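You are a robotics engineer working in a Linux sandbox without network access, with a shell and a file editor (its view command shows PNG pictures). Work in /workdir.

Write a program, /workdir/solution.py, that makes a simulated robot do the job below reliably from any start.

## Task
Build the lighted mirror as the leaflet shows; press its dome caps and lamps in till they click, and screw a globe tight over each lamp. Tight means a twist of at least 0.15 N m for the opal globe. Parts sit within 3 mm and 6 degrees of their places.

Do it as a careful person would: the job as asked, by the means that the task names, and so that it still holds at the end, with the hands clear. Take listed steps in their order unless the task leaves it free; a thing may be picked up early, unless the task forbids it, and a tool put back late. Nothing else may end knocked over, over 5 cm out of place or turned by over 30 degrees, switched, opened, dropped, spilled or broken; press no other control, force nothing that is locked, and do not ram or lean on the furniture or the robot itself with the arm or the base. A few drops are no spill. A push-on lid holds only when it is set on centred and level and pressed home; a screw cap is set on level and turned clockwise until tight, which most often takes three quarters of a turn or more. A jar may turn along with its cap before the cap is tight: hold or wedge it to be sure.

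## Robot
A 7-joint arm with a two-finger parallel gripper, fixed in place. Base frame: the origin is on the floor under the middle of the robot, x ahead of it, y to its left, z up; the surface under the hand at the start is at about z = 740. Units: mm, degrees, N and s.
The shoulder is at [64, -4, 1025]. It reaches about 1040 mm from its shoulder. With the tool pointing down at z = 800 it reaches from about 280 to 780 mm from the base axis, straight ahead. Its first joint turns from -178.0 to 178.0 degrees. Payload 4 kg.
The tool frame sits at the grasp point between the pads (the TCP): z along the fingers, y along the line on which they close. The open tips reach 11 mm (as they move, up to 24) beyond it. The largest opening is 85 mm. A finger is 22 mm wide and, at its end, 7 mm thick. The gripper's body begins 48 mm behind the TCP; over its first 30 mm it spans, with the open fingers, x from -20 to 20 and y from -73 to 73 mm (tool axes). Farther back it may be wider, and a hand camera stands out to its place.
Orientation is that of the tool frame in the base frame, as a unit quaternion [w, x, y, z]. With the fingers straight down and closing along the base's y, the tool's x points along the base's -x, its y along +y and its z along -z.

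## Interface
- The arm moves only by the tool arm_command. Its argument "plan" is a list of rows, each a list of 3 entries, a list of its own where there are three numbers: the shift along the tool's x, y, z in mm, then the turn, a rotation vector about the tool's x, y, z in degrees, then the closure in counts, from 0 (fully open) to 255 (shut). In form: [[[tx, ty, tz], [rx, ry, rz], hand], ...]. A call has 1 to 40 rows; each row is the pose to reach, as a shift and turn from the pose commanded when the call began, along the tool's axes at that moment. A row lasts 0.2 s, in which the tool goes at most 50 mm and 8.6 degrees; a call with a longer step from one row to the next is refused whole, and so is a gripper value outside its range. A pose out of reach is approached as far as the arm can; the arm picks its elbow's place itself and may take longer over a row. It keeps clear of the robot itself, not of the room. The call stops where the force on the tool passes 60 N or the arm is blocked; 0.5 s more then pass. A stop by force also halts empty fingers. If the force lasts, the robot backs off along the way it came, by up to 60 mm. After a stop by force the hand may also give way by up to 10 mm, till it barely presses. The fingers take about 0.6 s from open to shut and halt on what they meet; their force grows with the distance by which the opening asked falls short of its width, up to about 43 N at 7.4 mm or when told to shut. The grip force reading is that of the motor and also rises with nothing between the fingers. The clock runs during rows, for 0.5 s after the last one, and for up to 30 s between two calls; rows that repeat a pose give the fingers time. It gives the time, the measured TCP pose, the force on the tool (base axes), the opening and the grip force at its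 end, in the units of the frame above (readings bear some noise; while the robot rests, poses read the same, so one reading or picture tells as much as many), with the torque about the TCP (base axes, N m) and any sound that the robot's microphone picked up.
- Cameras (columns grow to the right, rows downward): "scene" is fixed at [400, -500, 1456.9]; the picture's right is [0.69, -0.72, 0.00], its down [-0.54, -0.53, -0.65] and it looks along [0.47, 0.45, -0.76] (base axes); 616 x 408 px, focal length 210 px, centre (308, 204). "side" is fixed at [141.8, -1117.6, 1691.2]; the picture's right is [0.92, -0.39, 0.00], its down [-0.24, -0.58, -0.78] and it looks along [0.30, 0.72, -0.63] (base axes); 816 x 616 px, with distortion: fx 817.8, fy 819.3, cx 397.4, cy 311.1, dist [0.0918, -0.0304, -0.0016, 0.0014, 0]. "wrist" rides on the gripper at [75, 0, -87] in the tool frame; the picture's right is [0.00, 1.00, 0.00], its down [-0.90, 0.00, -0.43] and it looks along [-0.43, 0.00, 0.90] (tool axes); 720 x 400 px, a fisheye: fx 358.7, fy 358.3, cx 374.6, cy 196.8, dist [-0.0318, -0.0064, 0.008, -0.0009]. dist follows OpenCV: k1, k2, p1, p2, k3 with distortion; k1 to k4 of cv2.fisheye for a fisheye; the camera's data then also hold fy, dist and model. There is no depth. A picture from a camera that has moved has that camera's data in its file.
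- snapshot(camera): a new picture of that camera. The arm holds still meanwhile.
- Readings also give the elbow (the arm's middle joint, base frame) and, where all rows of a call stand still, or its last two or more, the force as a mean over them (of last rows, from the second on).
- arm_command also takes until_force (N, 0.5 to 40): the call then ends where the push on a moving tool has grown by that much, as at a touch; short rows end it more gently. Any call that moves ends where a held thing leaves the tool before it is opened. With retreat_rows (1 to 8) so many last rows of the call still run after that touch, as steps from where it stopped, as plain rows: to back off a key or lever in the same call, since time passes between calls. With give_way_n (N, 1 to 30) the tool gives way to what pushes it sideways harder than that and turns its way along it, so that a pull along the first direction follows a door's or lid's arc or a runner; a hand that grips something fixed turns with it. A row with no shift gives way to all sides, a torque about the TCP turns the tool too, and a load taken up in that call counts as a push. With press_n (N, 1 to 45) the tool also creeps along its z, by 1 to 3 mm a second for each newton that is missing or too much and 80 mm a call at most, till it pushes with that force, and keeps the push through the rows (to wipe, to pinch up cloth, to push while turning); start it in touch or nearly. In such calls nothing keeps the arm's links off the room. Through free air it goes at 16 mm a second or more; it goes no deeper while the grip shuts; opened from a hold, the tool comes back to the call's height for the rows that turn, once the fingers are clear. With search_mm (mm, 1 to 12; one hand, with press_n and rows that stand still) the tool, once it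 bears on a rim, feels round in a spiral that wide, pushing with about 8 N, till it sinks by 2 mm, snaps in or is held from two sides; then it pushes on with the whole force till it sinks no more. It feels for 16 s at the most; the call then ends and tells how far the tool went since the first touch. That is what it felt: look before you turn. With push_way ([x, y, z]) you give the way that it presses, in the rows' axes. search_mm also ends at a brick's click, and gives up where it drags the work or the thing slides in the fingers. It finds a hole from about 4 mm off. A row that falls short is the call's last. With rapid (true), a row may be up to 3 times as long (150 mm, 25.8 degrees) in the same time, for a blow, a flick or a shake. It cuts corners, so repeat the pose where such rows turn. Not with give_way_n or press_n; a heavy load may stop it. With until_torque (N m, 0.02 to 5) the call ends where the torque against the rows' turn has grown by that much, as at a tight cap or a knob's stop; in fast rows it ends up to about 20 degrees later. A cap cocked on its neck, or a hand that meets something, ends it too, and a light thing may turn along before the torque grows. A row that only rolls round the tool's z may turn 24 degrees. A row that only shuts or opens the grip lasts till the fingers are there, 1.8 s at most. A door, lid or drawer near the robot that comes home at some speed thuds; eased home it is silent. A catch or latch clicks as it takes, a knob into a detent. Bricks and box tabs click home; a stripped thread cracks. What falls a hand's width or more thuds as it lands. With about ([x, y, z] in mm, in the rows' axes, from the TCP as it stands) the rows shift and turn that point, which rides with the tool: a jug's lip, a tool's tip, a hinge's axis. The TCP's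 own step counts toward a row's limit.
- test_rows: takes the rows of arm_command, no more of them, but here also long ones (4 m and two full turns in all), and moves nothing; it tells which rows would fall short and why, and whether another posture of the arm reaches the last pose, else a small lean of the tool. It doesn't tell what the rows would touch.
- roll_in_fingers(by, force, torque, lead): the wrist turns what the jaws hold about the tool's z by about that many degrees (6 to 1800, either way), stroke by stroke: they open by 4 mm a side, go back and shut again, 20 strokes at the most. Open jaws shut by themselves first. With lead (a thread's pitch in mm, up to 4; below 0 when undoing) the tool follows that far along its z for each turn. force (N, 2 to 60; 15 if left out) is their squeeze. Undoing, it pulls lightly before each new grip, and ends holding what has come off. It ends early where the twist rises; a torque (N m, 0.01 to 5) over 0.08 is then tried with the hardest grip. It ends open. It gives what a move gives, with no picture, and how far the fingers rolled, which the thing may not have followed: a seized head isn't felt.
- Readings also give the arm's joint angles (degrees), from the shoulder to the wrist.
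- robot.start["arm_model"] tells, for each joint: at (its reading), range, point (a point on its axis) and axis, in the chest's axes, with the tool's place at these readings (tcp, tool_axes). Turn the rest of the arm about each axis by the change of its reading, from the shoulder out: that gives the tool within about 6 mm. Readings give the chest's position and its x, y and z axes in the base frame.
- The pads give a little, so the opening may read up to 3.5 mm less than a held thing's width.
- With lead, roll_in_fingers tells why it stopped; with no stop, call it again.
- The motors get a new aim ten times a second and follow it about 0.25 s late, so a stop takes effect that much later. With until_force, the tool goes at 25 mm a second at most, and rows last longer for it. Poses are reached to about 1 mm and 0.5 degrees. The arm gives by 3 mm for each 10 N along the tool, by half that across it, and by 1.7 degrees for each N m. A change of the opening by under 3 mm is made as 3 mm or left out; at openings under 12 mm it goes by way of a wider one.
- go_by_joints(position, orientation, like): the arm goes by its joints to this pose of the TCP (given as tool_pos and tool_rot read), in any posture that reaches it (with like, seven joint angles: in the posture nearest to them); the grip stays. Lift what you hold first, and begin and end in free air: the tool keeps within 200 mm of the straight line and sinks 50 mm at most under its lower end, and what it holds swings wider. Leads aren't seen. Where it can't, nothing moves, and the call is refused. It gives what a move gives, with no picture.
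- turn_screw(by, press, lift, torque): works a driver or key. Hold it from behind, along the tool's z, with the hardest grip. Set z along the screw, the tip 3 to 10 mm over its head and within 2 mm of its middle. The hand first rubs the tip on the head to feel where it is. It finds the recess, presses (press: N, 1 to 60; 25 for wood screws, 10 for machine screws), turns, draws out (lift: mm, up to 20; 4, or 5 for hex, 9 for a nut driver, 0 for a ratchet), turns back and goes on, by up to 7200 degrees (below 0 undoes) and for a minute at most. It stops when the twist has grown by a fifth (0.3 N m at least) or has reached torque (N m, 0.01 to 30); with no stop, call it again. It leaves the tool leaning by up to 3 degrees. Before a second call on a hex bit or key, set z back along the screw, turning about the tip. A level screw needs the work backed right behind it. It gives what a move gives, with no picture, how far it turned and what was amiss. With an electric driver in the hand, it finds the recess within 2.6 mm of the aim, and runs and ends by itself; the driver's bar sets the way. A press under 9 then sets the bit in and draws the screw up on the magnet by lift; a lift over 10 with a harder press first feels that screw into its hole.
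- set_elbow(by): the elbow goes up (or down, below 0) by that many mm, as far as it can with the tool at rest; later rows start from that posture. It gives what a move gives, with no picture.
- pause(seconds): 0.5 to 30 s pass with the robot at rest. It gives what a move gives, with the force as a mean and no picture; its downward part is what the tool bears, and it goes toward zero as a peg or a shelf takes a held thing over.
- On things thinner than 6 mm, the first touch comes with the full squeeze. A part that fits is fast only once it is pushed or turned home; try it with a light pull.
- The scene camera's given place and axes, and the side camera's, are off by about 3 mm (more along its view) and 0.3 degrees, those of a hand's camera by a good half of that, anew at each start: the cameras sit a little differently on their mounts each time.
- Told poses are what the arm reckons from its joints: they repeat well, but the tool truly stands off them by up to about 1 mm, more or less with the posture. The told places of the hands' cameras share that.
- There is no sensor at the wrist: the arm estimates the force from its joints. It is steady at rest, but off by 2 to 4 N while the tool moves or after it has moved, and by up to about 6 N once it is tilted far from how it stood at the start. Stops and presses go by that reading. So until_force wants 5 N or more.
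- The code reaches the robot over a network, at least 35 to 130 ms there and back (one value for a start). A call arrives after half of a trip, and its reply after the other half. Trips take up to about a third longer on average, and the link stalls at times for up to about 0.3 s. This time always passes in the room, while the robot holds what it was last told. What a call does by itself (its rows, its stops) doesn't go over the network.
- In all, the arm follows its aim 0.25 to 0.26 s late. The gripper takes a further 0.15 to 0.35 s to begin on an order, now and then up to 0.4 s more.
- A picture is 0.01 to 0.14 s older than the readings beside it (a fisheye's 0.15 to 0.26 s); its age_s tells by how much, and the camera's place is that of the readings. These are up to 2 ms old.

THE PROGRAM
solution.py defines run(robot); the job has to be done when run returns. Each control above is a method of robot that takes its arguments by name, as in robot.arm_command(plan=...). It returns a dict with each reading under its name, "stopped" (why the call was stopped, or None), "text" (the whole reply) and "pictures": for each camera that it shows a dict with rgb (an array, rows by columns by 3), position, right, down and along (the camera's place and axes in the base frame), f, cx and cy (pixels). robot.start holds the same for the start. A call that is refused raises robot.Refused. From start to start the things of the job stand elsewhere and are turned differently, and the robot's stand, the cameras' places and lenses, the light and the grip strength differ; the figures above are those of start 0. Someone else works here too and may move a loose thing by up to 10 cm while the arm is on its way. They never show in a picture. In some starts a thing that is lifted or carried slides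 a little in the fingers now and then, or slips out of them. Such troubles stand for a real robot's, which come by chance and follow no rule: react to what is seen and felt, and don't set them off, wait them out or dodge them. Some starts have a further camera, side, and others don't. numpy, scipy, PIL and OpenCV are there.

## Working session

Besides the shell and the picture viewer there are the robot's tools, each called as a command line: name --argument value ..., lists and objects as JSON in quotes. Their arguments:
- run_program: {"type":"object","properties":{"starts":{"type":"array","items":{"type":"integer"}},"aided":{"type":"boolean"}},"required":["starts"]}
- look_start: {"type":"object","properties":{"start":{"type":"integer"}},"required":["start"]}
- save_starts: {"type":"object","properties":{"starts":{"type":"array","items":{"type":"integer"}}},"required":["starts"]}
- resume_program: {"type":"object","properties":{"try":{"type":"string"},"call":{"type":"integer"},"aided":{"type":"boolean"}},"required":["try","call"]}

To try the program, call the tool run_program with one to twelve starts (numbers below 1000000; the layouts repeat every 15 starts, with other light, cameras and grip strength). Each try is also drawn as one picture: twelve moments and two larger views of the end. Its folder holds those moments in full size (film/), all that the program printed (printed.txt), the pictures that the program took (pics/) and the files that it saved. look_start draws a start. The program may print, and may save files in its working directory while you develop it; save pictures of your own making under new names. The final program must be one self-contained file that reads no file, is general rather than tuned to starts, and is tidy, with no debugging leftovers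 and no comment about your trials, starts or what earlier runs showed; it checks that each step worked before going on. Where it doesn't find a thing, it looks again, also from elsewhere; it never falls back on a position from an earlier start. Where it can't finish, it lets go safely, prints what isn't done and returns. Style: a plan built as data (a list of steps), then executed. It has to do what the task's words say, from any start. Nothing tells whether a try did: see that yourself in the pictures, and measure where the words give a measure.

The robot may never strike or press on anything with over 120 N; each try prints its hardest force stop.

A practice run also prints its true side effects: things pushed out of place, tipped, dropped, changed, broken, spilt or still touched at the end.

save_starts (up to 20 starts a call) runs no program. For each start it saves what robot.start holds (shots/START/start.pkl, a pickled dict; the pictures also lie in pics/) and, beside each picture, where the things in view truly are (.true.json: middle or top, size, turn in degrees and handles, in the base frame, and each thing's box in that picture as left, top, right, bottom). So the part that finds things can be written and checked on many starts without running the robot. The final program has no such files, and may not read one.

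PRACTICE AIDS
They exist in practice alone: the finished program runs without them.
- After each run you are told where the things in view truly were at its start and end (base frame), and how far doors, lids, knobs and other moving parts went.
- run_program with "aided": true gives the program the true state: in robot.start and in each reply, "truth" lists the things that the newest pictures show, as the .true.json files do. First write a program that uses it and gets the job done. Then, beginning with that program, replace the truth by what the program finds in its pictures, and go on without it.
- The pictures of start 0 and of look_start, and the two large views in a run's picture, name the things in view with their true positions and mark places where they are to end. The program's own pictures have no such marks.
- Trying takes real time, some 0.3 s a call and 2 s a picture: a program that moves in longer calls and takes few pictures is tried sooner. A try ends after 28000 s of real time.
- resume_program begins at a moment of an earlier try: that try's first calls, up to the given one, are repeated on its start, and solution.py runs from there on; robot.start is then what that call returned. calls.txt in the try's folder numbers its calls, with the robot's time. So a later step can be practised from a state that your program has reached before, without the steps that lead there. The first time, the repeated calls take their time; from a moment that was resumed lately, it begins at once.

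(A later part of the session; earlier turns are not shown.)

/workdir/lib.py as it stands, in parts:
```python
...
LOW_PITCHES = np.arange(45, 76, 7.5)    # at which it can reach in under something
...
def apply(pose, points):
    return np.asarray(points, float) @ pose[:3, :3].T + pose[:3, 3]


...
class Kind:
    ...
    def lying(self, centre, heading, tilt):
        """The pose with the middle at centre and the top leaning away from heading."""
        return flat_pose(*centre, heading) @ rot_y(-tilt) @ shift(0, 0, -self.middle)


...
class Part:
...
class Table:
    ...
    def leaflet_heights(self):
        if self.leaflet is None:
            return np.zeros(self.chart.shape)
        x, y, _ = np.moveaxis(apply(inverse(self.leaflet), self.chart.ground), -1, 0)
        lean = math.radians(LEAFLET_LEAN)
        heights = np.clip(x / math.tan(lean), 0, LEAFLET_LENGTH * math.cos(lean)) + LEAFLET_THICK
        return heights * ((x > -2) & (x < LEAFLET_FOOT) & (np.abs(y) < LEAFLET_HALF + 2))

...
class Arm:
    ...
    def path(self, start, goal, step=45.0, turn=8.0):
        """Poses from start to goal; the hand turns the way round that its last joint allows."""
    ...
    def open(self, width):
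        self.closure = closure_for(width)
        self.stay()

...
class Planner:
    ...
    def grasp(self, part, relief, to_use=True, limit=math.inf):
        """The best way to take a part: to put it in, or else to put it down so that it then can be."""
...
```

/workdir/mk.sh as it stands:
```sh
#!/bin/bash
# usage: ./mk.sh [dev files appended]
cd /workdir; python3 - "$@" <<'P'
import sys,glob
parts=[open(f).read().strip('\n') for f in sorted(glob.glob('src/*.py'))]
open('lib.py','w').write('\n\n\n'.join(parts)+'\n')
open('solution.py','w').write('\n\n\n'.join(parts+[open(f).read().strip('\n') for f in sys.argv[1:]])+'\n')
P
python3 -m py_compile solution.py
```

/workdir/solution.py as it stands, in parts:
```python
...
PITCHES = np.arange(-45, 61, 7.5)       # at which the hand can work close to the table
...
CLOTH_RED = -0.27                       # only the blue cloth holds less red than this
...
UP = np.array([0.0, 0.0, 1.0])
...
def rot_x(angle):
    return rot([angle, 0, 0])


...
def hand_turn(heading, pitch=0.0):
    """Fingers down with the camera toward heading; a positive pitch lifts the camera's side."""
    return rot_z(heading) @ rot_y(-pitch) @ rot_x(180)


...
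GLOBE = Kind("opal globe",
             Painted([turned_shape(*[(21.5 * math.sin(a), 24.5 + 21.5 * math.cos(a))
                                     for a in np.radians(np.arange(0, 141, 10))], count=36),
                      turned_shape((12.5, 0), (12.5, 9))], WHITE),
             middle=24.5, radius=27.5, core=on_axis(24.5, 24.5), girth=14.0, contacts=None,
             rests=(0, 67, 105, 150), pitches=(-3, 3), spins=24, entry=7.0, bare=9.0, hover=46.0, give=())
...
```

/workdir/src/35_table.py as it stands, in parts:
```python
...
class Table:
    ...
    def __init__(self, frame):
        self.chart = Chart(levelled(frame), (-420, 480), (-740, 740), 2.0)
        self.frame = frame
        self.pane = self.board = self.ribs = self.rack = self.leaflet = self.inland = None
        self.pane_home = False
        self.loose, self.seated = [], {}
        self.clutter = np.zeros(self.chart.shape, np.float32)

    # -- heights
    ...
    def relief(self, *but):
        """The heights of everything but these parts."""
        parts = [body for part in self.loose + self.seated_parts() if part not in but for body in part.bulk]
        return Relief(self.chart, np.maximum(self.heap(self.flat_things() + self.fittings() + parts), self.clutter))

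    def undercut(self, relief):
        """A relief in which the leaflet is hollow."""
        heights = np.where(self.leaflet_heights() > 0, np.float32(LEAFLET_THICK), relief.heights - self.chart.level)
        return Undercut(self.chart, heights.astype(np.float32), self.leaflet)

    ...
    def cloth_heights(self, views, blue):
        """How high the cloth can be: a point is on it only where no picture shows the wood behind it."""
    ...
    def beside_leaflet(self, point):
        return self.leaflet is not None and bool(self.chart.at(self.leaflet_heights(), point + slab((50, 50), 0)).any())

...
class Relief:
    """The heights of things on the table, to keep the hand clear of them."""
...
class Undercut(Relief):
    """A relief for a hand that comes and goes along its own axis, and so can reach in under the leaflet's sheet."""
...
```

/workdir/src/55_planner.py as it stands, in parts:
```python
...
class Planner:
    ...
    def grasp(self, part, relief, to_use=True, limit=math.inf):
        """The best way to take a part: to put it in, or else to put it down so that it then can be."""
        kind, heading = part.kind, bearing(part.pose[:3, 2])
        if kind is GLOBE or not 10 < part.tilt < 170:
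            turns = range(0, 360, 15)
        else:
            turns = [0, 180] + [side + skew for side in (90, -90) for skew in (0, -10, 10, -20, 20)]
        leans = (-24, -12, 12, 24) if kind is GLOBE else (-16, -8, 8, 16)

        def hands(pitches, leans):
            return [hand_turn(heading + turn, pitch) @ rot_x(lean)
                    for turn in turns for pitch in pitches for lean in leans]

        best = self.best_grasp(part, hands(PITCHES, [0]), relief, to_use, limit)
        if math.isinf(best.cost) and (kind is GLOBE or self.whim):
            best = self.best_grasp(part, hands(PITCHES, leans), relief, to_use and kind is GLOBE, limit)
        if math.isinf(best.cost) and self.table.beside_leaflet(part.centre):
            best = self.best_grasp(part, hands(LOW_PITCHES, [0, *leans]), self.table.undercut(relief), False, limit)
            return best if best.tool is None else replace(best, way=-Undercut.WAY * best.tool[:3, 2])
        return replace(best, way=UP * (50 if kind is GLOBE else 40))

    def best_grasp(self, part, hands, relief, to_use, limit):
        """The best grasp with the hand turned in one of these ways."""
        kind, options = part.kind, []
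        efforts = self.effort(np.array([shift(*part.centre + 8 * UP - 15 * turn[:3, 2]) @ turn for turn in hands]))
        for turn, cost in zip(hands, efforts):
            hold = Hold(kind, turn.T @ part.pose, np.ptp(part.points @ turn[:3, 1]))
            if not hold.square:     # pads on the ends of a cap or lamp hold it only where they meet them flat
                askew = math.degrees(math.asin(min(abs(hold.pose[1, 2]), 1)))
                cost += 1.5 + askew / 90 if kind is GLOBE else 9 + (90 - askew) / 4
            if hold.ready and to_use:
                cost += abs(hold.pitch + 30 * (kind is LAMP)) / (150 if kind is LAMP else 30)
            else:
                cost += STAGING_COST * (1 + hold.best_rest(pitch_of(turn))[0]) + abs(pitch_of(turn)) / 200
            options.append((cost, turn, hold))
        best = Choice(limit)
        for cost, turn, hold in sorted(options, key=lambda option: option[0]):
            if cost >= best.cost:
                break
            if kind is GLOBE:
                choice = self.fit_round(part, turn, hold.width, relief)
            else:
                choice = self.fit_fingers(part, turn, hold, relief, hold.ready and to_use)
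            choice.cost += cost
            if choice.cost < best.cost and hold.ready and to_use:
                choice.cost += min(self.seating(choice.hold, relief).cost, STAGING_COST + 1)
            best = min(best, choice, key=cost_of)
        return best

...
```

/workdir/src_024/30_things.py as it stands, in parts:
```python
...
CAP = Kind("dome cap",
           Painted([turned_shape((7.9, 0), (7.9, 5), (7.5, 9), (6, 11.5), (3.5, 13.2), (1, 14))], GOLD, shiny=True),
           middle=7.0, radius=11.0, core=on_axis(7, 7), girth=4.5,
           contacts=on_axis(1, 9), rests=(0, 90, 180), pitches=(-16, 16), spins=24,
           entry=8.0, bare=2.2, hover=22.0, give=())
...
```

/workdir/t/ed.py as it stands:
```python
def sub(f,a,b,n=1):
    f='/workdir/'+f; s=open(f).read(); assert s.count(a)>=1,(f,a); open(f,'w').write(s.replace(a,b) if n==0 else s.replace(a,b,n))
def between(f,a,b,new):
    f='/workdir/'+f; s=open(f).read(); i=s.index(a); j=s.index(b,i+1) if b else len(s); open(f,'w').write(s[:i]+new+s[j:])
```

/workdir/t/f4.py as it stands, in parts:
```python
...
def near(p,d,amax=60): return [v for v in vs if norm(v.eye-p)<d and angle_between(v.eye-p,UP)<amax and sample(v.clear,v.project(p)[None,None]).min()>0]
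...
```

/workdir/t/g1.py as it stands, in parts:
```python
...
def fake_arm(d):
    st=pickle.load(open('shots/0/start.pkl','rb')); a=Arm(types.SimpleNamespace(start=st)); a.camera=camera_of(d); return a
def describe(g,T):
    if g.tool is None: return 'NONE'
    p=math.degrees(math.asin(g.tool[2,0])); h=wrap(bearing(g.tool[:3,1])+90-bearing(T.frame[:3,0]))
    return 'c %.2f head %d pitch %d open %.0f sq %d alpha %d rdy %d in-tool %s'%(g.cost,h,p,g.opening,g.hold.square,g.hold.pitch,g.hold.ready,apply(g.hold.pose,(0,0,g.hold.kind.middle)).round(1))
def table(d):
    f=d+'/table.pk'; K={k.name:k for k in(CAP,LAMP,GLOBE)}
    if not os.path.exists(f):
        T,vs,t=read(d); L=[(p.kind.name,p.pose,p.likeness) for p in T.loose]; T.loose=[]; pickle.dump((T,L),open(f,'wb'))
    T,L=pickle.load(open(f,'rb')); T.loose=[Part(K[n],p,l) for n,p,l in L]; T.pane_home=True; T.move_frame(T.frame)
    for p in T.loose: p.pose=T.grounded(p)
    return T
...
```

```bash
cd /workdir && sed -n 260,432p src/35_table.py && sed -n 272,316p src/55_planner.py && cat t/k4.py t/k3.py
```

```text
        switch = box((-110,), (-16, -12, 12, 16), (FRAME_TOP,))
        self.frame = min((rough, rough @ rot_z(180)),
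                         key=lambda pose: np.mean([v.at(v.rgb[..., RED], apply(pose, switch)) for v in near]))
        self.move_frame(self.fit_frame(near)[0])

    def read_pane(self, views, tints, region):
        """Finds the pane, on its board or on whatever else it may lie, and which way round its boss is."""
        chart = self.chart
        plain = np.maximum(woodness(tints), nearness(tints, PINK, 0.07))
        grey = (1 - plain) * (tints[..., 0] > CLOTH_RED) * region
        rough, score = chart.find_box(grey, plain, PANE_HALF, range(-90, 90, 3), band=40)
        if score < 0.3:
            raise Trouble("the pane is not in sight")
        near = nearest_views(views, rough[:3, 3], 3)
        fits = [self.fit_pane(near, raised(rough, z), 8) for z in (RIB_TOP, 0, BOARD_TOP, FRAME_TOP, PIN_TOP)]
        pane = max(fits, key=lambda result: result[1] + 0.1 * (result is fits[0]))[0]
        as_is, turned = (fit_edges(near, [BOSS_RIM], pose, np.repeat([0.3, 0.05], 3), (2,))[1]
                         for pose in (pane, pane @ rot_z(180)))
        self.pane = pane @ rot_z(180 * (turned > as_is + 0.1))
        if self.ribs is None:
            self.ribs = levelled(self.pane, chart.level)
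            guesses = [self.ribs @ shift(x, y, 0) for x in (-16, 0, 16) for y in range(-48, 49, 16)]
            pose, fit = max((fit_edges(near[:2], [BOARD_EDGE], guess, np.array([9, 9, 0.3, 0.05, 0.05, 3]), (9, 4, 2))
                             for guess in guesses), key=lambda result: result[1])
            self.board = levelled(pose, chart.level) if fit > 0.3 else None

    def read_rack(self, views, tints, region):
        chart = self.chart
        rough, score = chart.find_box(whiteness(tints) * region, woodness(tints), RACK_HALF, range(-30, 31, 2))
        if score > 0.35:
            pose, _ = fit_edges(nearest_views(views, rough[:3, 3], 3),
                                [RACK_BODY, Edged(BOARD_EDGE.points + (RACK_TO_TRAY, 0, 0), RED, 1)], rough,
                                np.array([4, 4, 0.5, 0.05, 0.05, 2]), (5, 3, 2))
            self.rack = levelled(pose, chart.level)

    @staticmethod
    def fit_pane(views, guess, slack=5.0):
        """The pane's pose and the share of its outline that fits. Height and tilt change only on good evidence."""
        (flat, flat_fit), (free, free_fit) = (
            fit_edges(views, [PANE_GLASS], guess, np.array([slack, slack, dz, tilt, tilt, 3]), (14, 8, 4, 2, 2))
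            for dz, tilt in ((0.02, 0.01), (slack, 2)))
        return (free, free_fit) if free_fit > flat_fit + 0.2 else (flat, flat_fit)

    def read_parts(self, views, wanted, free):
        """Tries where parts were last seen and the spots in each kind's colour, and keeps what looks most like them."""
        before, self.loose = self.loose, []
        for kind in (kind for kind in (GLOBE, LAMP, CAP) if wanted[kind]):
            relief, found = self.relief(), self.standing(kind, views) if kind is not GLOBE else []
            for part in self.loose + self.seated_parts() + found:
                free = free & ~self.chart.footprint(part.points, 4)
            centres = [part.centre for part in before if part.kind is kind and part.likeness > 0.7]
            for centre in centres + self.likely_places(kind, views, free, wanted[kind]):
                sure = [part for part in found if part.likeness > 0.85]
                seeing = nearest_views([v for v in views if relief.shows(v.eye, centre + 7 * UP)], centre, 3)
                if not seeing or len(sure) >= wanted[kind] or any(norm(p.centre - centre) < 7 for p in sure):
                    continue
                part = measure(kind, self.uncluttered(seeing, centre, plain=kind is LAMP), centre)
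                part.likeness -= 0.15 * (len(seeing) == 1)
                if part.likeness > 0.35 and norm(part.centre - centre) < kind.radius + 4 and not self.taken(part):
                    found.append(Part(kind, self.grounded(part), part.likeness))
                    found = [p for p in found if not any(p.overlaps(q) and p.likeness < q.likeness for q in found)]
            self.loose += sorted(found, key=lambda part: -part.likeness)[:wanted[kind]]

    def likely_places(self, kind, views, free, count):
        """Where the middles of loose parts of this kind may be: on the table, on the frame, or over a lamp."""
        chart, heights = self.chart, self.floor() + (24 if kind is GLOBE else 7)
        views = [view.without(part.points for part in self.loose + self.seated_parts() if part.kind is GLOBE)
                 for view in views]
        frame = chart.footprint(apply(self.frame, slab(FRAME_HALF, 0)))
        on_table = [view.on_wood() for view in views] if kind is LAMP else views
        cells = spots_of(kind, chart, chart.mosaic(on_table, heights), free & ~frame, count + 8)
        if self.pane_home and kind is not CAP:
            views = [view.on_frame(apply(self.pane, PANE_GLASS.points)) for view in views]
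        cells += spots_of(kind, chart, chart.mosaic(views, heights), free & frame, count + 3)
        return [chart.ground[cell] + UP * heights[cell] for cell in cells] + [
            apply(self.frame, (*at, SOCKET_TOP + 24)) for at in self.free_places(kind) if kind is GLOBE]

    def standing(self, kind, views):
        """Caps or lamps that have fallen onto a free pin or into a free socket, and stand there loose."""
        parts = [Part(kind, self.frame @ flat_pose(*at, SEAT_HEIGHT + (3 if kind is LAMP else 1), 90))
                 for at in self.free_places(kind)]
        for part in parts:
            seeing = self.uncluttered(nearest_views(views, part.centre, 3), part.centre)
            shares = [Patch(view, kind.look, part.centre, kind.radius + 12).likeness(part.pose) for view in seeing]
            part.likeness = sum(shares) / 3 if kind is LAMP else max(shares, default=0)
        return [part for part in parts if part.likeness > 0.7]

    def on_frame(self, point):
        return bool(np.all(np.abs(apply(inverse(self.frame), point)[:2]) < FRAME_HALF))

    def beside_leaflet(self, point):
        return self.leaflet is not None and bool(self.chart.at(self.leaflet_heights(), point + slab((50, 50), 0)).any())

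    def taken(self, seen, but=None):
        """Whether another part is known to be where this one is seen."""
        seated = [part for part in self.seated_parts() if part.kind is seen.kind or part.kind is GLOBE]
        return any(seen.overlaps(other) for other in self.loose + seated if other is not but)

    def measure_again(self, part, views):
        """The part as close pictures show it.

        Where it fits badly, the spots of its colour near by are tried too, and each picture is left out once.
        """
        views = self.uncluttered(views, part.centre)
        found = [measure(part.kind, views, part.centre)]
        if found[0].likeness < 0.8:
            chart = Chart(shift(*part.centre), (-50, 50), (-50, 50), 2.0)
            cells = spots_of(part.kind, chart, chart.mosaic(views, 0), 1, 2)
            found += [measure(part.kind, views, chart.ground[cell]) for cell in cells]
            found += [measure(part.kind, pair, part.centre) for pair in itertools.combinations(views, 2) if views[2:]]
        return max(found, key=lambda seen: seen.likeness - self.taken(seen, but=part))

    def uncluttered(self, views, centre, plain=False):
        """The views without the things that hide the part at centre or might be taken for a piece of it."""
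        bodies = self.leaflet_bodies() + [part.points for part in self.loose + self.seated_parts()
                                          if part.kind is GLOBE and norm(part.centre - centre) > 22]
        if self.rack is not None:
            bodies.append(apply(self.rack, dotted([RACK_BODY.points], 12)))
        views = [view.without(bodies) for view in views]
        for view in views:
            view.clear[ndimage.binary_dilation(view.tint[..., 0] < CLOTH_RED, iterations=2)] = 0
        if self.pane_home and self.on_frame(centre):
            return [view.on_frame(apply(self.pane, PANE_GLASS.points)) for view in views]
        return [view.on_wood() for view in views] if plain else views


class Relief:
    """The heights of things on the table, to keep the hand clear of them."""

    def __init__(self, chart, heights):
        self.chart, self.heights = chart, heights + np.float32(chart.level)
        self.grown = {0: self.heights}

    def at(self, points, margin=0):
        """The height of the highest thing within margin of each point."""
        cells = round(margin / self.chart.cell)
        if cells not in self.grown:
            self.grown[cells] = cv2.dilate(self.heights, disc(cells))
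        return self.chart.at(self.grown[cells], points)

    def shows(self, eye, point):
        """Whether nothing stands between the eye and a small thing."""
        ray = point + (eye - point) * np.linspace(0.03, 1, 80)[:, None]
        return bool(np.all(ray[:, 2] > self.at(ray) - 3))

    def lack(self, poses, points, margin):
        """By how much each pose would have to rise for these points of it to clear everything."""
        placed = apply_each(poses, points)
        return (self.at(placed, margin) - placed[..., 2]).max(1)

    def hand_lack(self, poses, width, margin):
        tips, rest = hand_points(round(width))
        return np.maximum(self.lack(poses, tips, margin), self.lack(poses, rest, margin + 4) + 3)


class Undercut(Relief):
    """A relief for a hand that comes and goes along its own axis, and so can reach in under the leaflet's sheet."""

    WAY, DEPTH = 60.0, 35.0

    def __init__(self, chart, heights, leaflet):
        super().__init__(chart, heights)
        self.to_leaflet = inverse(leaflet)

    def lack(self, poses, points, margin):
        lack, lean = super().lack(poses, points, margin), math.radians(LEAFLET_LEAN)
        for back in np.linspace(0, self.WAY, 5):
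            x, y, z = np.moveaxis(apply_each(self.to_leaflet @ poses @ shift(0, 0, -back), points), -1, 0)
            depth, behind = LEAFLET_HALF + 2 + margin - np.abs(y), x * math.cos(lean) - z * math.sin(lean)
            within = (depth > 0) & (behind > -margin - 3) & (x < LEAFLET_FOOT + margin)
            hollow = (depth < self.DEPTH) & (behind > margin + 8) & (back < self.WAY)
            lack[(within & ~hollow).any(1)] = LEAFLET_LENGTH
        return lack
        top = shift(*part.centre[:2], part.points[:, 2].max())
        poses = np.array([top @ shift(*-touch) @ turn for touch, turn in zip(touches, turns)])
        return poses, self.effort(poses) + poses[:, 2, 0] + np.where(relief.hand_lack(poses, 0, 1) > 0.5, np.inf, 0)

    def raking(self, part, angles):
        """Where to bear on a part's top, and toward which of these angles to drag it so that it can be gripped."""
        relief, best = self.table.relief(part), NO_CHOICE
        poses, costs = self.touching(part, relief)
        for angle in angles:
            way = apply(rot_z(angle), (RAKE_LENGTH, 0, 0))
            moved = Part(part.kind, shift(*way) @ part.pose)
            fall = moved.points[:, 2].min() - relief.at(moved.points).max()
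            if fall < -2 or not self.table.chart.at(self.table.inland, moved.centre):
                continue
            total = costs + np.where(relief.hand_lack(shift(*way) @ poses, 0, 3) > 0.5, np.inf, 0)
            moved.pose = raised(moved.pose, -fall)
            cost = total.min() + (relief.at(moved.points, 14).mean() - moved.points[:, 2].min()) / 3
            if cost < best.cost:
                cost += self.grasp(moved, relief, to_use=False, limit=10).cost
                best = min(best, Choice(cost, poses[total.argmin()], way=way), key=cost_of)
        if best is NO_CHOICE:
            raise Trouble(f"no room for the fingers round the {part.kind.name}")
        return best

    # -- ways

    def route(self, goal, hold):
        """Corners of a way to goal: up, across at a height that clears everything, and down."""
        arm, relief, start = self.arm, self.table.relief(), self.arm.aim
        middle = (start[:3, 3] + goal[:3, 3]) / 2
        hub = apply(self.table.frame, (-90, apply(inverse(self.table.frame), middle)[1], 130))
        vias = [[shift(*point) @ hand_turn(bearing(point - arm.shoulder) + turn, pitch)]
                for point in (middle, hub) for turn, pitch in ((0, 10), (-70, 0), (70, 0))]
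        width, found = max(arm.width, 85 - arm.closure / 3), []
        for via in [[]] + vias:
            stops = [start] + via + [goal]
            poses = np.array([start] + [p for a, b in zip(stops, stops[1:]) for p in arm.path(a, b, 14.0)])
            lack = relief.hand_lack(poses, width, 8)
            if hold is not None:
                lack = np.maximum(lack, relief.lack(poses, hold.points, 8))
            if lack.max() > -12:
                level = (poses[:, 2, 3] + lack).max() + 18
                poses[:, 2, 3] = np.maximum(poses[:, 2, 3], level)
                stops = [start] + [raised(stop, max(level - stop[2, 3], 0)) for stop in stops] + [goal]
            strain = arm.strain(np.array([arm.eased(pose, FULL_SPAN - 10) for pose in poses[::2]]))
from t.k2 import *
import re
a=fake_arm(BY[0])
for l in sorted(open('v/k3a.txt').readlines()+open('v/k3b.txt').readlines()):
    m=re.match(r'NOTHING (\d+) +cap tilt (\d+) r (\d+) frame \[(.*?)\]',l)
    if not m or int(m.group(3))>1000: continue
    T=table(BY[int(m.group(1))]); P=Planner(a,T); P.whim=0.8; T.loose=[]; r=T.relief()
    p=Part(CAP,CAP.lying(apply(T.frame,(*map(float,m.group(4).split()),7)),0,int(m.group(2)))); T.loose=[p]; t=time.time()
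    g=P.grasp(p,r); s='%s %.0fs'%(describe(g,T)[:44],time.time()-t)
    cloth=(T.clutter>0)&(T.clutter<50)&(T.leaflet_heights()==0); T.clutter=np.where(cloth,T.clutter/3,T.clutter); P.whim=0
    print(l[8:-1],'|',s,'|',describe(P.grasp(p,T.relief(p)),T)[:44],flush=True)
# coverage: one part anywhere in its region
from t.k2 import *
rng=np.random.default_rng(int(sys.argv[1])); t0=time.time(); n={}; bad=0
Ts={k:table(d) for k,d in BY.items() if k!=10}; a=fake_arm(BY[0])
while time.time()-t0<float(sys.argv[2]):
    k=list(Ts)[rng.integers(len(Ts))]; T=Ts[k]; kind=(CAP,LAMP,GLOBE)[rng.integers(3)]; P=Planner(a,T); T.loose=[]
    T.seated={(LAMP,at):flat_pose(*at,SEAT_HEIGHT,90) for at in SOCKETS} if kind is GLOBE else {}
    mid=T.ribs[:3,3] if kind is CAP else apply(T.rack,(RACK_TO_TRAY,0,0)); R={CAP:310,LAMP:260,GLOBE:310}[kind]
    r=T.relief()
    for _ in range(6):
        q=R*math.sqrt(rng.uniform(.15,1)); c=mid+apply(rot_z(rng.uniform(0,360)),(q,0,0))
        tilt={CAP:(0,0,0,180),LAMP:(90,),GLOBE:(0,0,67)}[kind]; tilt=tilt[rng.integers(len(tilt))]
        p=Part(kind,kind.lying(c,rng.uniform(0,360),tilt)); h=r.at(p.points,4); l=apply(inverse(T.leaflet),c)
        gap=math.hypot(max(-l[0],0),max(abs(l[1])-210,0))
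        if np.ptp(h)>1 or h.max()>750 or gap<20 or not T.chart.at(T.inland,c): continue
        p.pose=raised(p.pose,h.max()-p.points[:,2].min()); T.loose=[p]; n[kind.name]=n.get(kind.name,0)+1
        g=P.grasp(p,r)
        under=g.tool is not None and abs(g.way[0])>0
        if g.tool is None or under:
            s='UNDER %.1f'%g.cost
            if not under:
                try: s='rake %.1f'%P.raking(p,range(0,360,30)).cost
                except Trouble: s='NOTHING'
            print(s,k,kind.name[-4:],'tilt',tilt,'r',round(norm((c-a.shoulder)[:2])),'frame',apply(inverse(T.frame),c)[:2].round(),'leaflet',l[:2].round(),'near',round(float(r.at(c,40)-740)),flush=True)
        T.loose=[]
print(n)
```

```bash
cd /workdir && cat t/ed.py && python3 - <<'P'
import sys; sys.path.insert(0,'.')
from t.ed import *
sub('35_table.py' if False else 'src/35_table.py', """        self.clutter = np.zeros(self.chart.shape, np.float32)
""", """        self.clutter = self.cloth = np.zeros(self.chart.shape, np.float32)
""")
P
grep -n "cloth" src/*.py
```

```text
def sub(f,a,b,n=1):
    f='/workdir/'+f; s=open(f).read(); assert s.count(a)>=1,(f,a); open(f,'w').write(s.replace(a,b) if n==0 else s.replace(a,b,n))
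def between(f,a,b,new):
    f='/workdir/'+f; s=open(f).read(); i=s.index(a); j=s.index(b,i+1) if b else len(s); open(f,'w').write(s[:i]+new+s[j:])
src/05_sizes.py:28:CLOTH_RED = -0.27                       # only the blue cloth holds less red than this
src/35_table.py:106:        self.clutter = self.cloth = np.zeros(self.chart.shape, np.float32)
src/35_table.py:201:        cloth = self.cloth_heights(views, top & (near[..., 0] < CLOTH_RED))
src/35_table.py:204:        self.clutter = np.maximum.reduce([stand, cloth, 600.0 * walls]).astype(np.float32)
src/35_table.py:205:        free = shrunk(top, 8) & (near[..., 2] > 0) & (stand == 0) & (cloth < 20)
src/35_table.py:209:        free &= cv2.dilate(cloth, disc(6)) == 0
src/35_table.py:223:    def cloth_heights(self, views, blue):
src/35_table.py:224:        """How high the cloth can be: a point is on it only where no picture shows the wood behind it."""
```

```bash
cd /workdir && python3 - <<'P'
import sys; sys.path.insert(0,'.')
from t.ed import *
f='src/35_table.py'
sub(f,"""        cloth = self.cloth_heights(views, top & (near[..., 0] < CLOTH_RED))
""","""        self.cloth = cloth = self.cloth_heights(views, top & (near[..., 0] < CLOTH_RED))
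""")
sub(f,"""    def undercut(self, relief):""","""    def softened(self, relief):
        \"\"\"A relief in which the cloth gives way.\"\"\"
        heights = relief.heights - self.chart.level
        return Relief(self.chart, np.where(heights < self.cloth + 0.5, heights / 3, heights).astype(np.float32))

    def undercut(self, relief):""")
f='src/55_planner.py'
between(f,"        leans = (-24, -12, 12, 24) if kind","    def best_grasp(",'''
        def hands(pitches, leans=(0,)):
            return [hand_turn(heading + turn, pitch) @ rot_x(lean)
                    for turn in turns for pitch in pitches for lean in leans]

        leans = (-24, -12, 12, 24) if kind is GLOBE else ()
        best = self.best_grasp(part, hands(PITCHES), relief, to_use, limit)
        if math.isinf(best.cost) and leans:
            best = self.best_grasp(part, hands(PITCHES, leans), relief, to_use, limit)
        if math.isinf(best.cost) and self.table.beside_leaflet(part.centre):
            best = self.best_grasp(part, hands(LOW_PITCHES, (0, *leans)), self.table.undercut(relief), False, limit)
            if best.tool is not None:
                return replace(best, way=-Undercut.WAY * best.tool[:3, 2])
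        if math.isinf(best.cost) and self.whim:
            best = self.best_grasp(part, hands(PITCHES), self.table.softened(relief), to_use, limit)
        return replace(best, way=UP * (50 if kind is GLOBE else 40))

''')
P
sed -n 96,126p src/55_planner.py; ./mk.sh; cp final_024.py solution.py; cat t/k2.py; ls v/k3*
```

```text
    # -- grasps

    def grasp(self, part, relief, to_use=True, limit=math.inf):
        """The best way to take a part: to put it in, or else to put it down so that it then can be."""
        kind, heading = part.kind, bearing(part.pose[:3, 2])
        if kind is GLOBE or not 10 < part.tilt < 170:
            turns = range(0, 360, 15)
        else:
            turns = [0, 180] + [side + skew for side in (90, -90) for skew in (0, -10, 10, -20, 20)]

        def hands(pitches, leans=(0,)):
            return [hand_turn(heading + turn, pitch) @ rot_x(lean)
                    for turn in turns for pitch in pitches for lean in leans]

        leans = (-24, -12, 12, 24) if kind is GLOBE else ()
        best = self.best_grasp(part, hands(PITCHES), relief, to_use, limit)
        if math.isinf(best.cost) and leans:
            best = self.best_grasp(part, hands(PITCHES, leans), relief, to_use, limit)
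        if math.isinf(best.cost) and self.table.beside_leaflet(part.centre):
            best = self.best_grasp(part, hands(LOW_PITCHES, (0, *leans)), self.table.undercut(relief), False, limit)
            if best.tool is not None:
                return replace(best, way=-Undercut.WAY * best.tool[:3, 2])
        if math.isinf(best.cost) and self.whim:
            best = self.best_grasp(part, hands(PITCHES), self.table.softened(relief), to_use, limit)
        return replace(best, way=UP * (50 if kind is GLOBE else 40))

    def best_grasp(self, part, hands, relief, to_use, limit):
        """The best grasp with the hand turned in one of these ways."""
        kind, options = part.kind, []
        efforts = self.effort(np.array([shift(*part.centre + 8 * UP - 15 * turn[:3, 2]) @ turn for turn in hands]))
from t.g1 import *
BY={int(d.split('start')[1])%15:d for d in sorted(glob.glob('runs/02[1235]_start*'))}
if __name__=='__main__':
    im=np.full((760,1400,3),255,np.uint8); sh=np.array([59.8,0,1025]); R={CAP:[],LAMP:[],GLOBE:[]}
    def px(p): return int(700-p[1]),int(760-p[0]*0.75)
    for k,d in sorted(BY.items()):
        T=table(d); I=inverse(T.frame); L=inverse(T.leaflet)
        turn=rot_z(-round(bearing(T.leaflet[:3,0])/45)*45)
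        print(k,'frame',apply(turn,T.frame[:3,3])[:2].round(),'leaflet',apply(turn,T.leaflet[:3,3])[:2].round(),round(bearing((turn@T.leaflet)[:3,0])),end=' near leaflet: ')
        cv2.polylines(im,[np.array([px(q) for q in apply(turn@T.leaflet,[(0,-210,0),(0,210,0),(192,210,0),(192,-210,0)])])],True,(200,200,200))
        for p in T.loose:
            c=apply(turn,p.centre); cv2.circle(im,px(c),{CAP:4,LAMP:5,GLOBE:9}[p.kind],{CAP:(0,160,220),LAMP:(200,0,0),GLOBE:(0,150,0)}[p.kind],-1 if p.kind is not GLOBE else 1)
            R[p.kind].append(norm((p.centre-sh)[:2])); l=apply(L,p.centre)
            gap=math.hypot(max(-l[0],0),max(abs(l[1])-210,0))
            if gap<70: print(p.kind.name[-4:],l[:2].round(),end=' ')
        print()
    for k in R: print(k.name,np.percentile(R[k],[0,10,50,90,97,100]).round())
    cv2.imwrite('v/a.png',im)
v/k3a.txt
v/k3b.txt
```

```bash
cd /workdir && cat t/g1.py | head -50; cat > t/k6.py <<'P'
from t.k2 import *
import re
a=fake_arm(BY[0])
for l in sorted(open('v/k3a.txt').readlines()+open('v/k3b.txt').readlines()):
    m=re.match(r'NOTHING (\d+) +cap tilt (\d+) r (\d+) frame \[(.*?)\]',l)
    if not m or int(m.group(3))>1000: continue
    T=table(BY[int(m.group(1))]); P=Planner(a,T); P.whim=0.8; T.loose=[]; r=T.relief()
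    if not hasattr(T,'cloth') or not T.cloth.any(): T.cloth=np.where((T.clutter>0)&(T.clutter<50)&(T.leaflet_heights()==0),T.clutter,0)
    p=Part(CAP,CAP.lying(apply(T.frame,(*map(float,m.group(4).split()),7)),0,int(m.group(2)))); T.loose=[p]; t=time.time()
    g=P.grasp(p,r); s='%s %.0fs'%(describe(g,T)[:60],time.time()-t)
    print(l[8:-1],'|',s,flush=True)
P
timeout 500 python3 -m t.k6
```

```text
from t.m3 import *
import types,os
def fake_arm(d):
    st=pickle.load(open('shots/0/start.pkl','rb')); a=Arm(types.SimpleNamespace(start=st)); a.camera=camera_of(d); return a
def describe(g,T):
    if g.tool is None: return 'NONE'
    p=math.degrees(math.asin(g.tool[2,0])); h=wrap(bearing(g.tool[:3,1])+90-bearing(T.frame[:3,0]))
    return 'c %.2f head %d pitch %d open %.0f sq %d alpha %d rdy %d in-tool %s'%(g.cost,h,p,g.opening,g.hold.square,g.hold.pitch,g.hold.ready,apply(g.hold.pose,(0,0,g.hold.kind.middle)).round(1))
def table(d):
    f=d+'/table.pk'; K={k.name:k for k in(CAP,LAMP,GLOBE)}
    if not os.path.exists(f):
        T,vs,t=read(d); L=[(p.kind.name,p.pose,p.likeness) for p in T.loose]; T.loose=[]; pickle.dump((T,L),open(f,'wb'))
    T,L=pickle.load(open(f,'rb')); T.loose=[Part(K[n],p,l) for n,p,l in L]; T.pane_home=True; T.move_frame(T.frame)
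    for p in T.loose: p.pose=T.grounded(p)
    return T
if __name__=='__main__':
  for d in sys.argv[2:]:
    print(d); d='runs/'+d; T=table(d); a=fake_arm(d); P=Planner(a,T); I=inverse(T.frame)
    for p in list(T.loose):
        if p.kind.name.split()[1][0] not in sys.argv[1]: continue
        T.seated={(LAMP,at):flat_pose(*at,SEAT_HEIGHT,90) for at in SOCKETS} if p.kind is GLOBE else {}
        t=time.time(); r=T.relief(p); g=P.grasp(p,r); t1=time.time()-t; s=''
        if g.tool is not None and not g.hold.ready:
            a.aim=g.tool; t=time.time(); s=P.resting_place(g.hold,True,p.centre); s='| rest %.2f %s %.1fs'%(s.cost,apply(I,s.tool[:3,3]).round(),time.time()-t)
        print(p.kind.name[-5:],apply(I,p.centre).round(),'t%d'%p.tilt,describe(g,T),'%.1fs'%t1,s,flush=True)
1  cap tilt 0 r 890 frame [  75. -541.] leaflet [ -88. -554.] near 48 | c 4.81 head -29 pitch 37 open 26 sq 1 alpha 37 rdy 0 in-tool 0s
1  cap tilt 0 r 897 frame [  65. -559.] leaflet [ -97. -572.] near 48 | NONE 0s
13  cap tilt 0 r 908 frame [ 345. -215.] leaflet [ 130. -233.] near 273 | NONE 0s
13  cap tilt 180 r 911 frame [ 127. -556.] leaflet [-123. -548.] near 48 | c 9.72 head -58 pitch 59 open 21 sq 1 alpha -120 rdy 0 in-to 0s
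14  cap tilt 0 r 896 frame [ 105. -544.] leaflet [-101. -519.] near 48 | c 4.64 head -27 pitch 37 open 26 sq 1 alpha 37 rdy 0 in-tool 0s
2  cap tilt 180 r 835 frame [  71. -564.] leaflet [-121. -557.] near 48 | c 10.62 head -29 pitch 44 open 21 sq 1 alpha -135 rdy 0 in-t 1s
3  cap tilt 0 r 991 frame [  68. -557.] leaflet [ -53. -540.] near 0 | c 5.45 head -49 pitch 59 open 26 sq 1 alpha 59 rdy 0 in-tool 0s
3  cap tilt 0 r 998 frame [ 285. -308.] leaflet [ 146. -276.] near 0 | NONE 0s
4  cap tilt 0 r 951 frame [  75. -517.] leaflet [ -78. -509.] near 43 | c 4.59 head -59 pitch 52 open 34 sq 1 alpha 52 rdy 0 in-tool 0s
4  cap tilt 180 r 972 frame [  92. -531.] leaflet [ -61. -523.] near 0 | c 8.45 head -59 pitch 59 open 34 sq 1 alpha -120 rdy 0 in-to 0s
7  cap tilt 0 r 880 frame [ 104. -528.] leaflet [ -62. -535.] near 48 | c 4.56 head -29 pitch 37 open 34 sq 1 alpha 37 rdy 0 in-tool 0s
9  cap tilt 0 r 854 frame [ 284. -266.] leaflet [ 101. -238.] near 247 | NONE 0s
```

```bash
cd /workdir && cat t/devjob.py && ./mk.sh t/dev.py t/devjob.py && awk 'length>120' lib.py
```

```text
import sys,traceback,inspect as _insp
_run=run
B=None
def loc(p): return apply(inverse(B.table.frame),p).round(1)
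def truth_near(c,name=''):
    ts=[t for t in (B.arm.robot.truth or []) if name in t['name']]
    if not ts: return ''
    t=min(ts,key=lambda t:norm(t['centre']-c)); return 'dTRUE %s tilt %s yaw %s'%((c-t['centre']).round(1),t['tilt'],t['yaw'])
def hook(owner,name,after=None,before=None):
    f=getattr(owner,name) if owner is not None else globals()[name]
    static=owner is not None and isinstance(_insp.getattr_static(owner,name),staticmethod)
    def g(*a,**k):
        if before: before(*a,**k)
        r=f(*a,**k)
        if after: after(r,*a,**k)
        return r
    if owner is None: globals()[name]=g
    else: setattr(owner,name,staticmethod(g) if static else g)
def _init(r,s,robot):
    global B; B=s
def dpart(p): return '%s %s tilt %.1f like %.2f %s'%(p.kind.name,loc(p.centre),p.tilt,p.likeness,truth_near(p.centre,p.kind.name))
def dhold(h): return 'hold %s alpha %.1f skew %.1f roll %.1f'%(apply(h.pose,(0,0,h.kind.middle)).round(2),h.pitch,math.degrees(math.asin(h.pose[1,2])),wrap(math.degrees(math.atan2(h.pose[1,0],h.pose[1,1])),180))
def dtool(t): return 'at %s head %d pitch %d'%(loc(t[:3,3]),wrap(bearing(t[:3,1])+90-bearing(B.table.frame[:3,0])),math.degrees(math.asin(t[2,0])))
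def _read(r,T,views,wanted):
    log('= table',T.frame[:3,3].round(1),[(k.name,sum(p.kind is k for p in T.loose),n) for k,n in wanted.items()],[n for n in('pane','board','rack','leaflet') if getattr(T,n) is None],'mount',B.arm.camera.mount[:3,3].round(2),'weak',[(p.kind.name,loc(p.centre),round(p.likeness,2)) for p in T.loose if p.likeness<.7])
    pickle.dump(dict(vars(B.arm.camera)),open('cam.pk','wb'))
def tag(t):
    def f(s,*a,**k): s.arm.robot.tag=t
    return f
hook(Builder,'__init__',_init)
hook(Table,'read',_read)
hook(Builder,'find_frame',None,tag('first')); hook(Builder,'survey',None,tag('survey')); hook(Builder,'lay_pane',None,tag('pane'))
hook(Builder,'inspect',lambda r,s,p:(log('= inspected',dpart(p)),tag('hover')(s)),lambda s,p:tag('part %s %d %d %d'%(p.kind.name.split()[1],*p.centre))(s))
def held_truth(s):
    h=s.hold; T=s.arm.pose; c=apply(T@h.pose,(0,0,{CAP:7,LAMP:16,GLOBE:23}.get(h.kind,11)))
    ts=[t for t in (s.arm.robot.truth or []) if (h.kind.name if h.kind else 'pane') in t['name']]
    if not ts: return
    t=min(ts,key=lambda t:norm(t['centre']-c))
    if norm(t['centre']-c)<30: log('= truth-hold in tool axes',((t['centre']-c)@T[:3,:3]).round(1),'tilt %s (mine %.1f) yaw %s (mine %.1f)'%(t['tilt'],angle_between((T@h.pose)[:3,2],UP),t['yaw'],bearing((T@h.pose)[:3,0])))
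def _look(r,a):
    if B.hold is not None:
        held_truth(B)
        if B.hold.kind: pickle.dump((B.hold.kind.name,B.hold.pose,B.hold.width),open('h%04d.pk'%(a.robot.n),'wb'))
hook(Arm,'look',_look)
hook(Builder,'look_at_hold',lambda r,s:log('= held',dhold(s.hold)),lambda s:tag('held')(s))
hook(None,'refine',lambda r,v,p,side,slack:log('= refine',dpart(r),'moved',(r.centre-p.centre).round(1)))
def _grasp(r,s,part,relief,to_use=True,limit=0):
    if sys._getframe(2).f_code.co_name=='take': log('= grasp %.2f'%r.cost,r.tool is not None and '%s open %d %s %s'%(dtool(r.tool),r.opening,dhold(r.hold),r.hold.ready))
hook(Planner,'grasp',_grasp)
hook(Planner,'resting_place',lambda r,*a:log('= rest %.2f'%r.cost,dtool(r.tool)))
hook(Table,'fit_frame',lambda r,T,*a,**k:log('= frame fit %.2f'%r[1],(inverse(T.frame)@r[0])[:3,3].round(2),turn_of(inverse(T.frame)@r[0]).round(2),truth_near(r[0][:3,3],'frame')))
hook(Table,'fit_pane',lambda r,v,g,*a,**k:log('= pane fit %.2f'%r[1],(inverse(g)@r[0])[:3,3].round(2),turn_of(inverse(g)@r[0]).round(2),truth_near(r[0][:3,3],'pane')))
hook(Builder,'present',lambda r,s:log('= present',r[0][1],dtool(r[2])))
hook(Arm,'lower',lambda r,s,g,*a,**k:log('= lowered %.1f'%r,(s.pose[:2,3]-g[:2,3]).round(1)))
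hook(Planner,'raking',lambda r,*a:log('= rake %.2f'%r.cost,dtool(r.tool),r.way))
hook(Builder,'twist',lambda r,*a:log('= twist %.0f'%r))
hook(Builder,'carry_out',None,lambda s,a,k:log('=== STEP',a.__name__,k and k.name,'call',s.arm.robot.n))
def _trouble(s,*a):
    Exception.__init__(s,*a); log('!!! TROUBLE',*a)
Trouble.__init__=_trouble
def run(robot):
    robot=Spy(robot)
    try: _run(robot)
    except Exception: log(traceback.format_exc()); raise
hook(Builder,'push_home',lambda r,s,p:r and log('= pushed home',dpart(p)))
```

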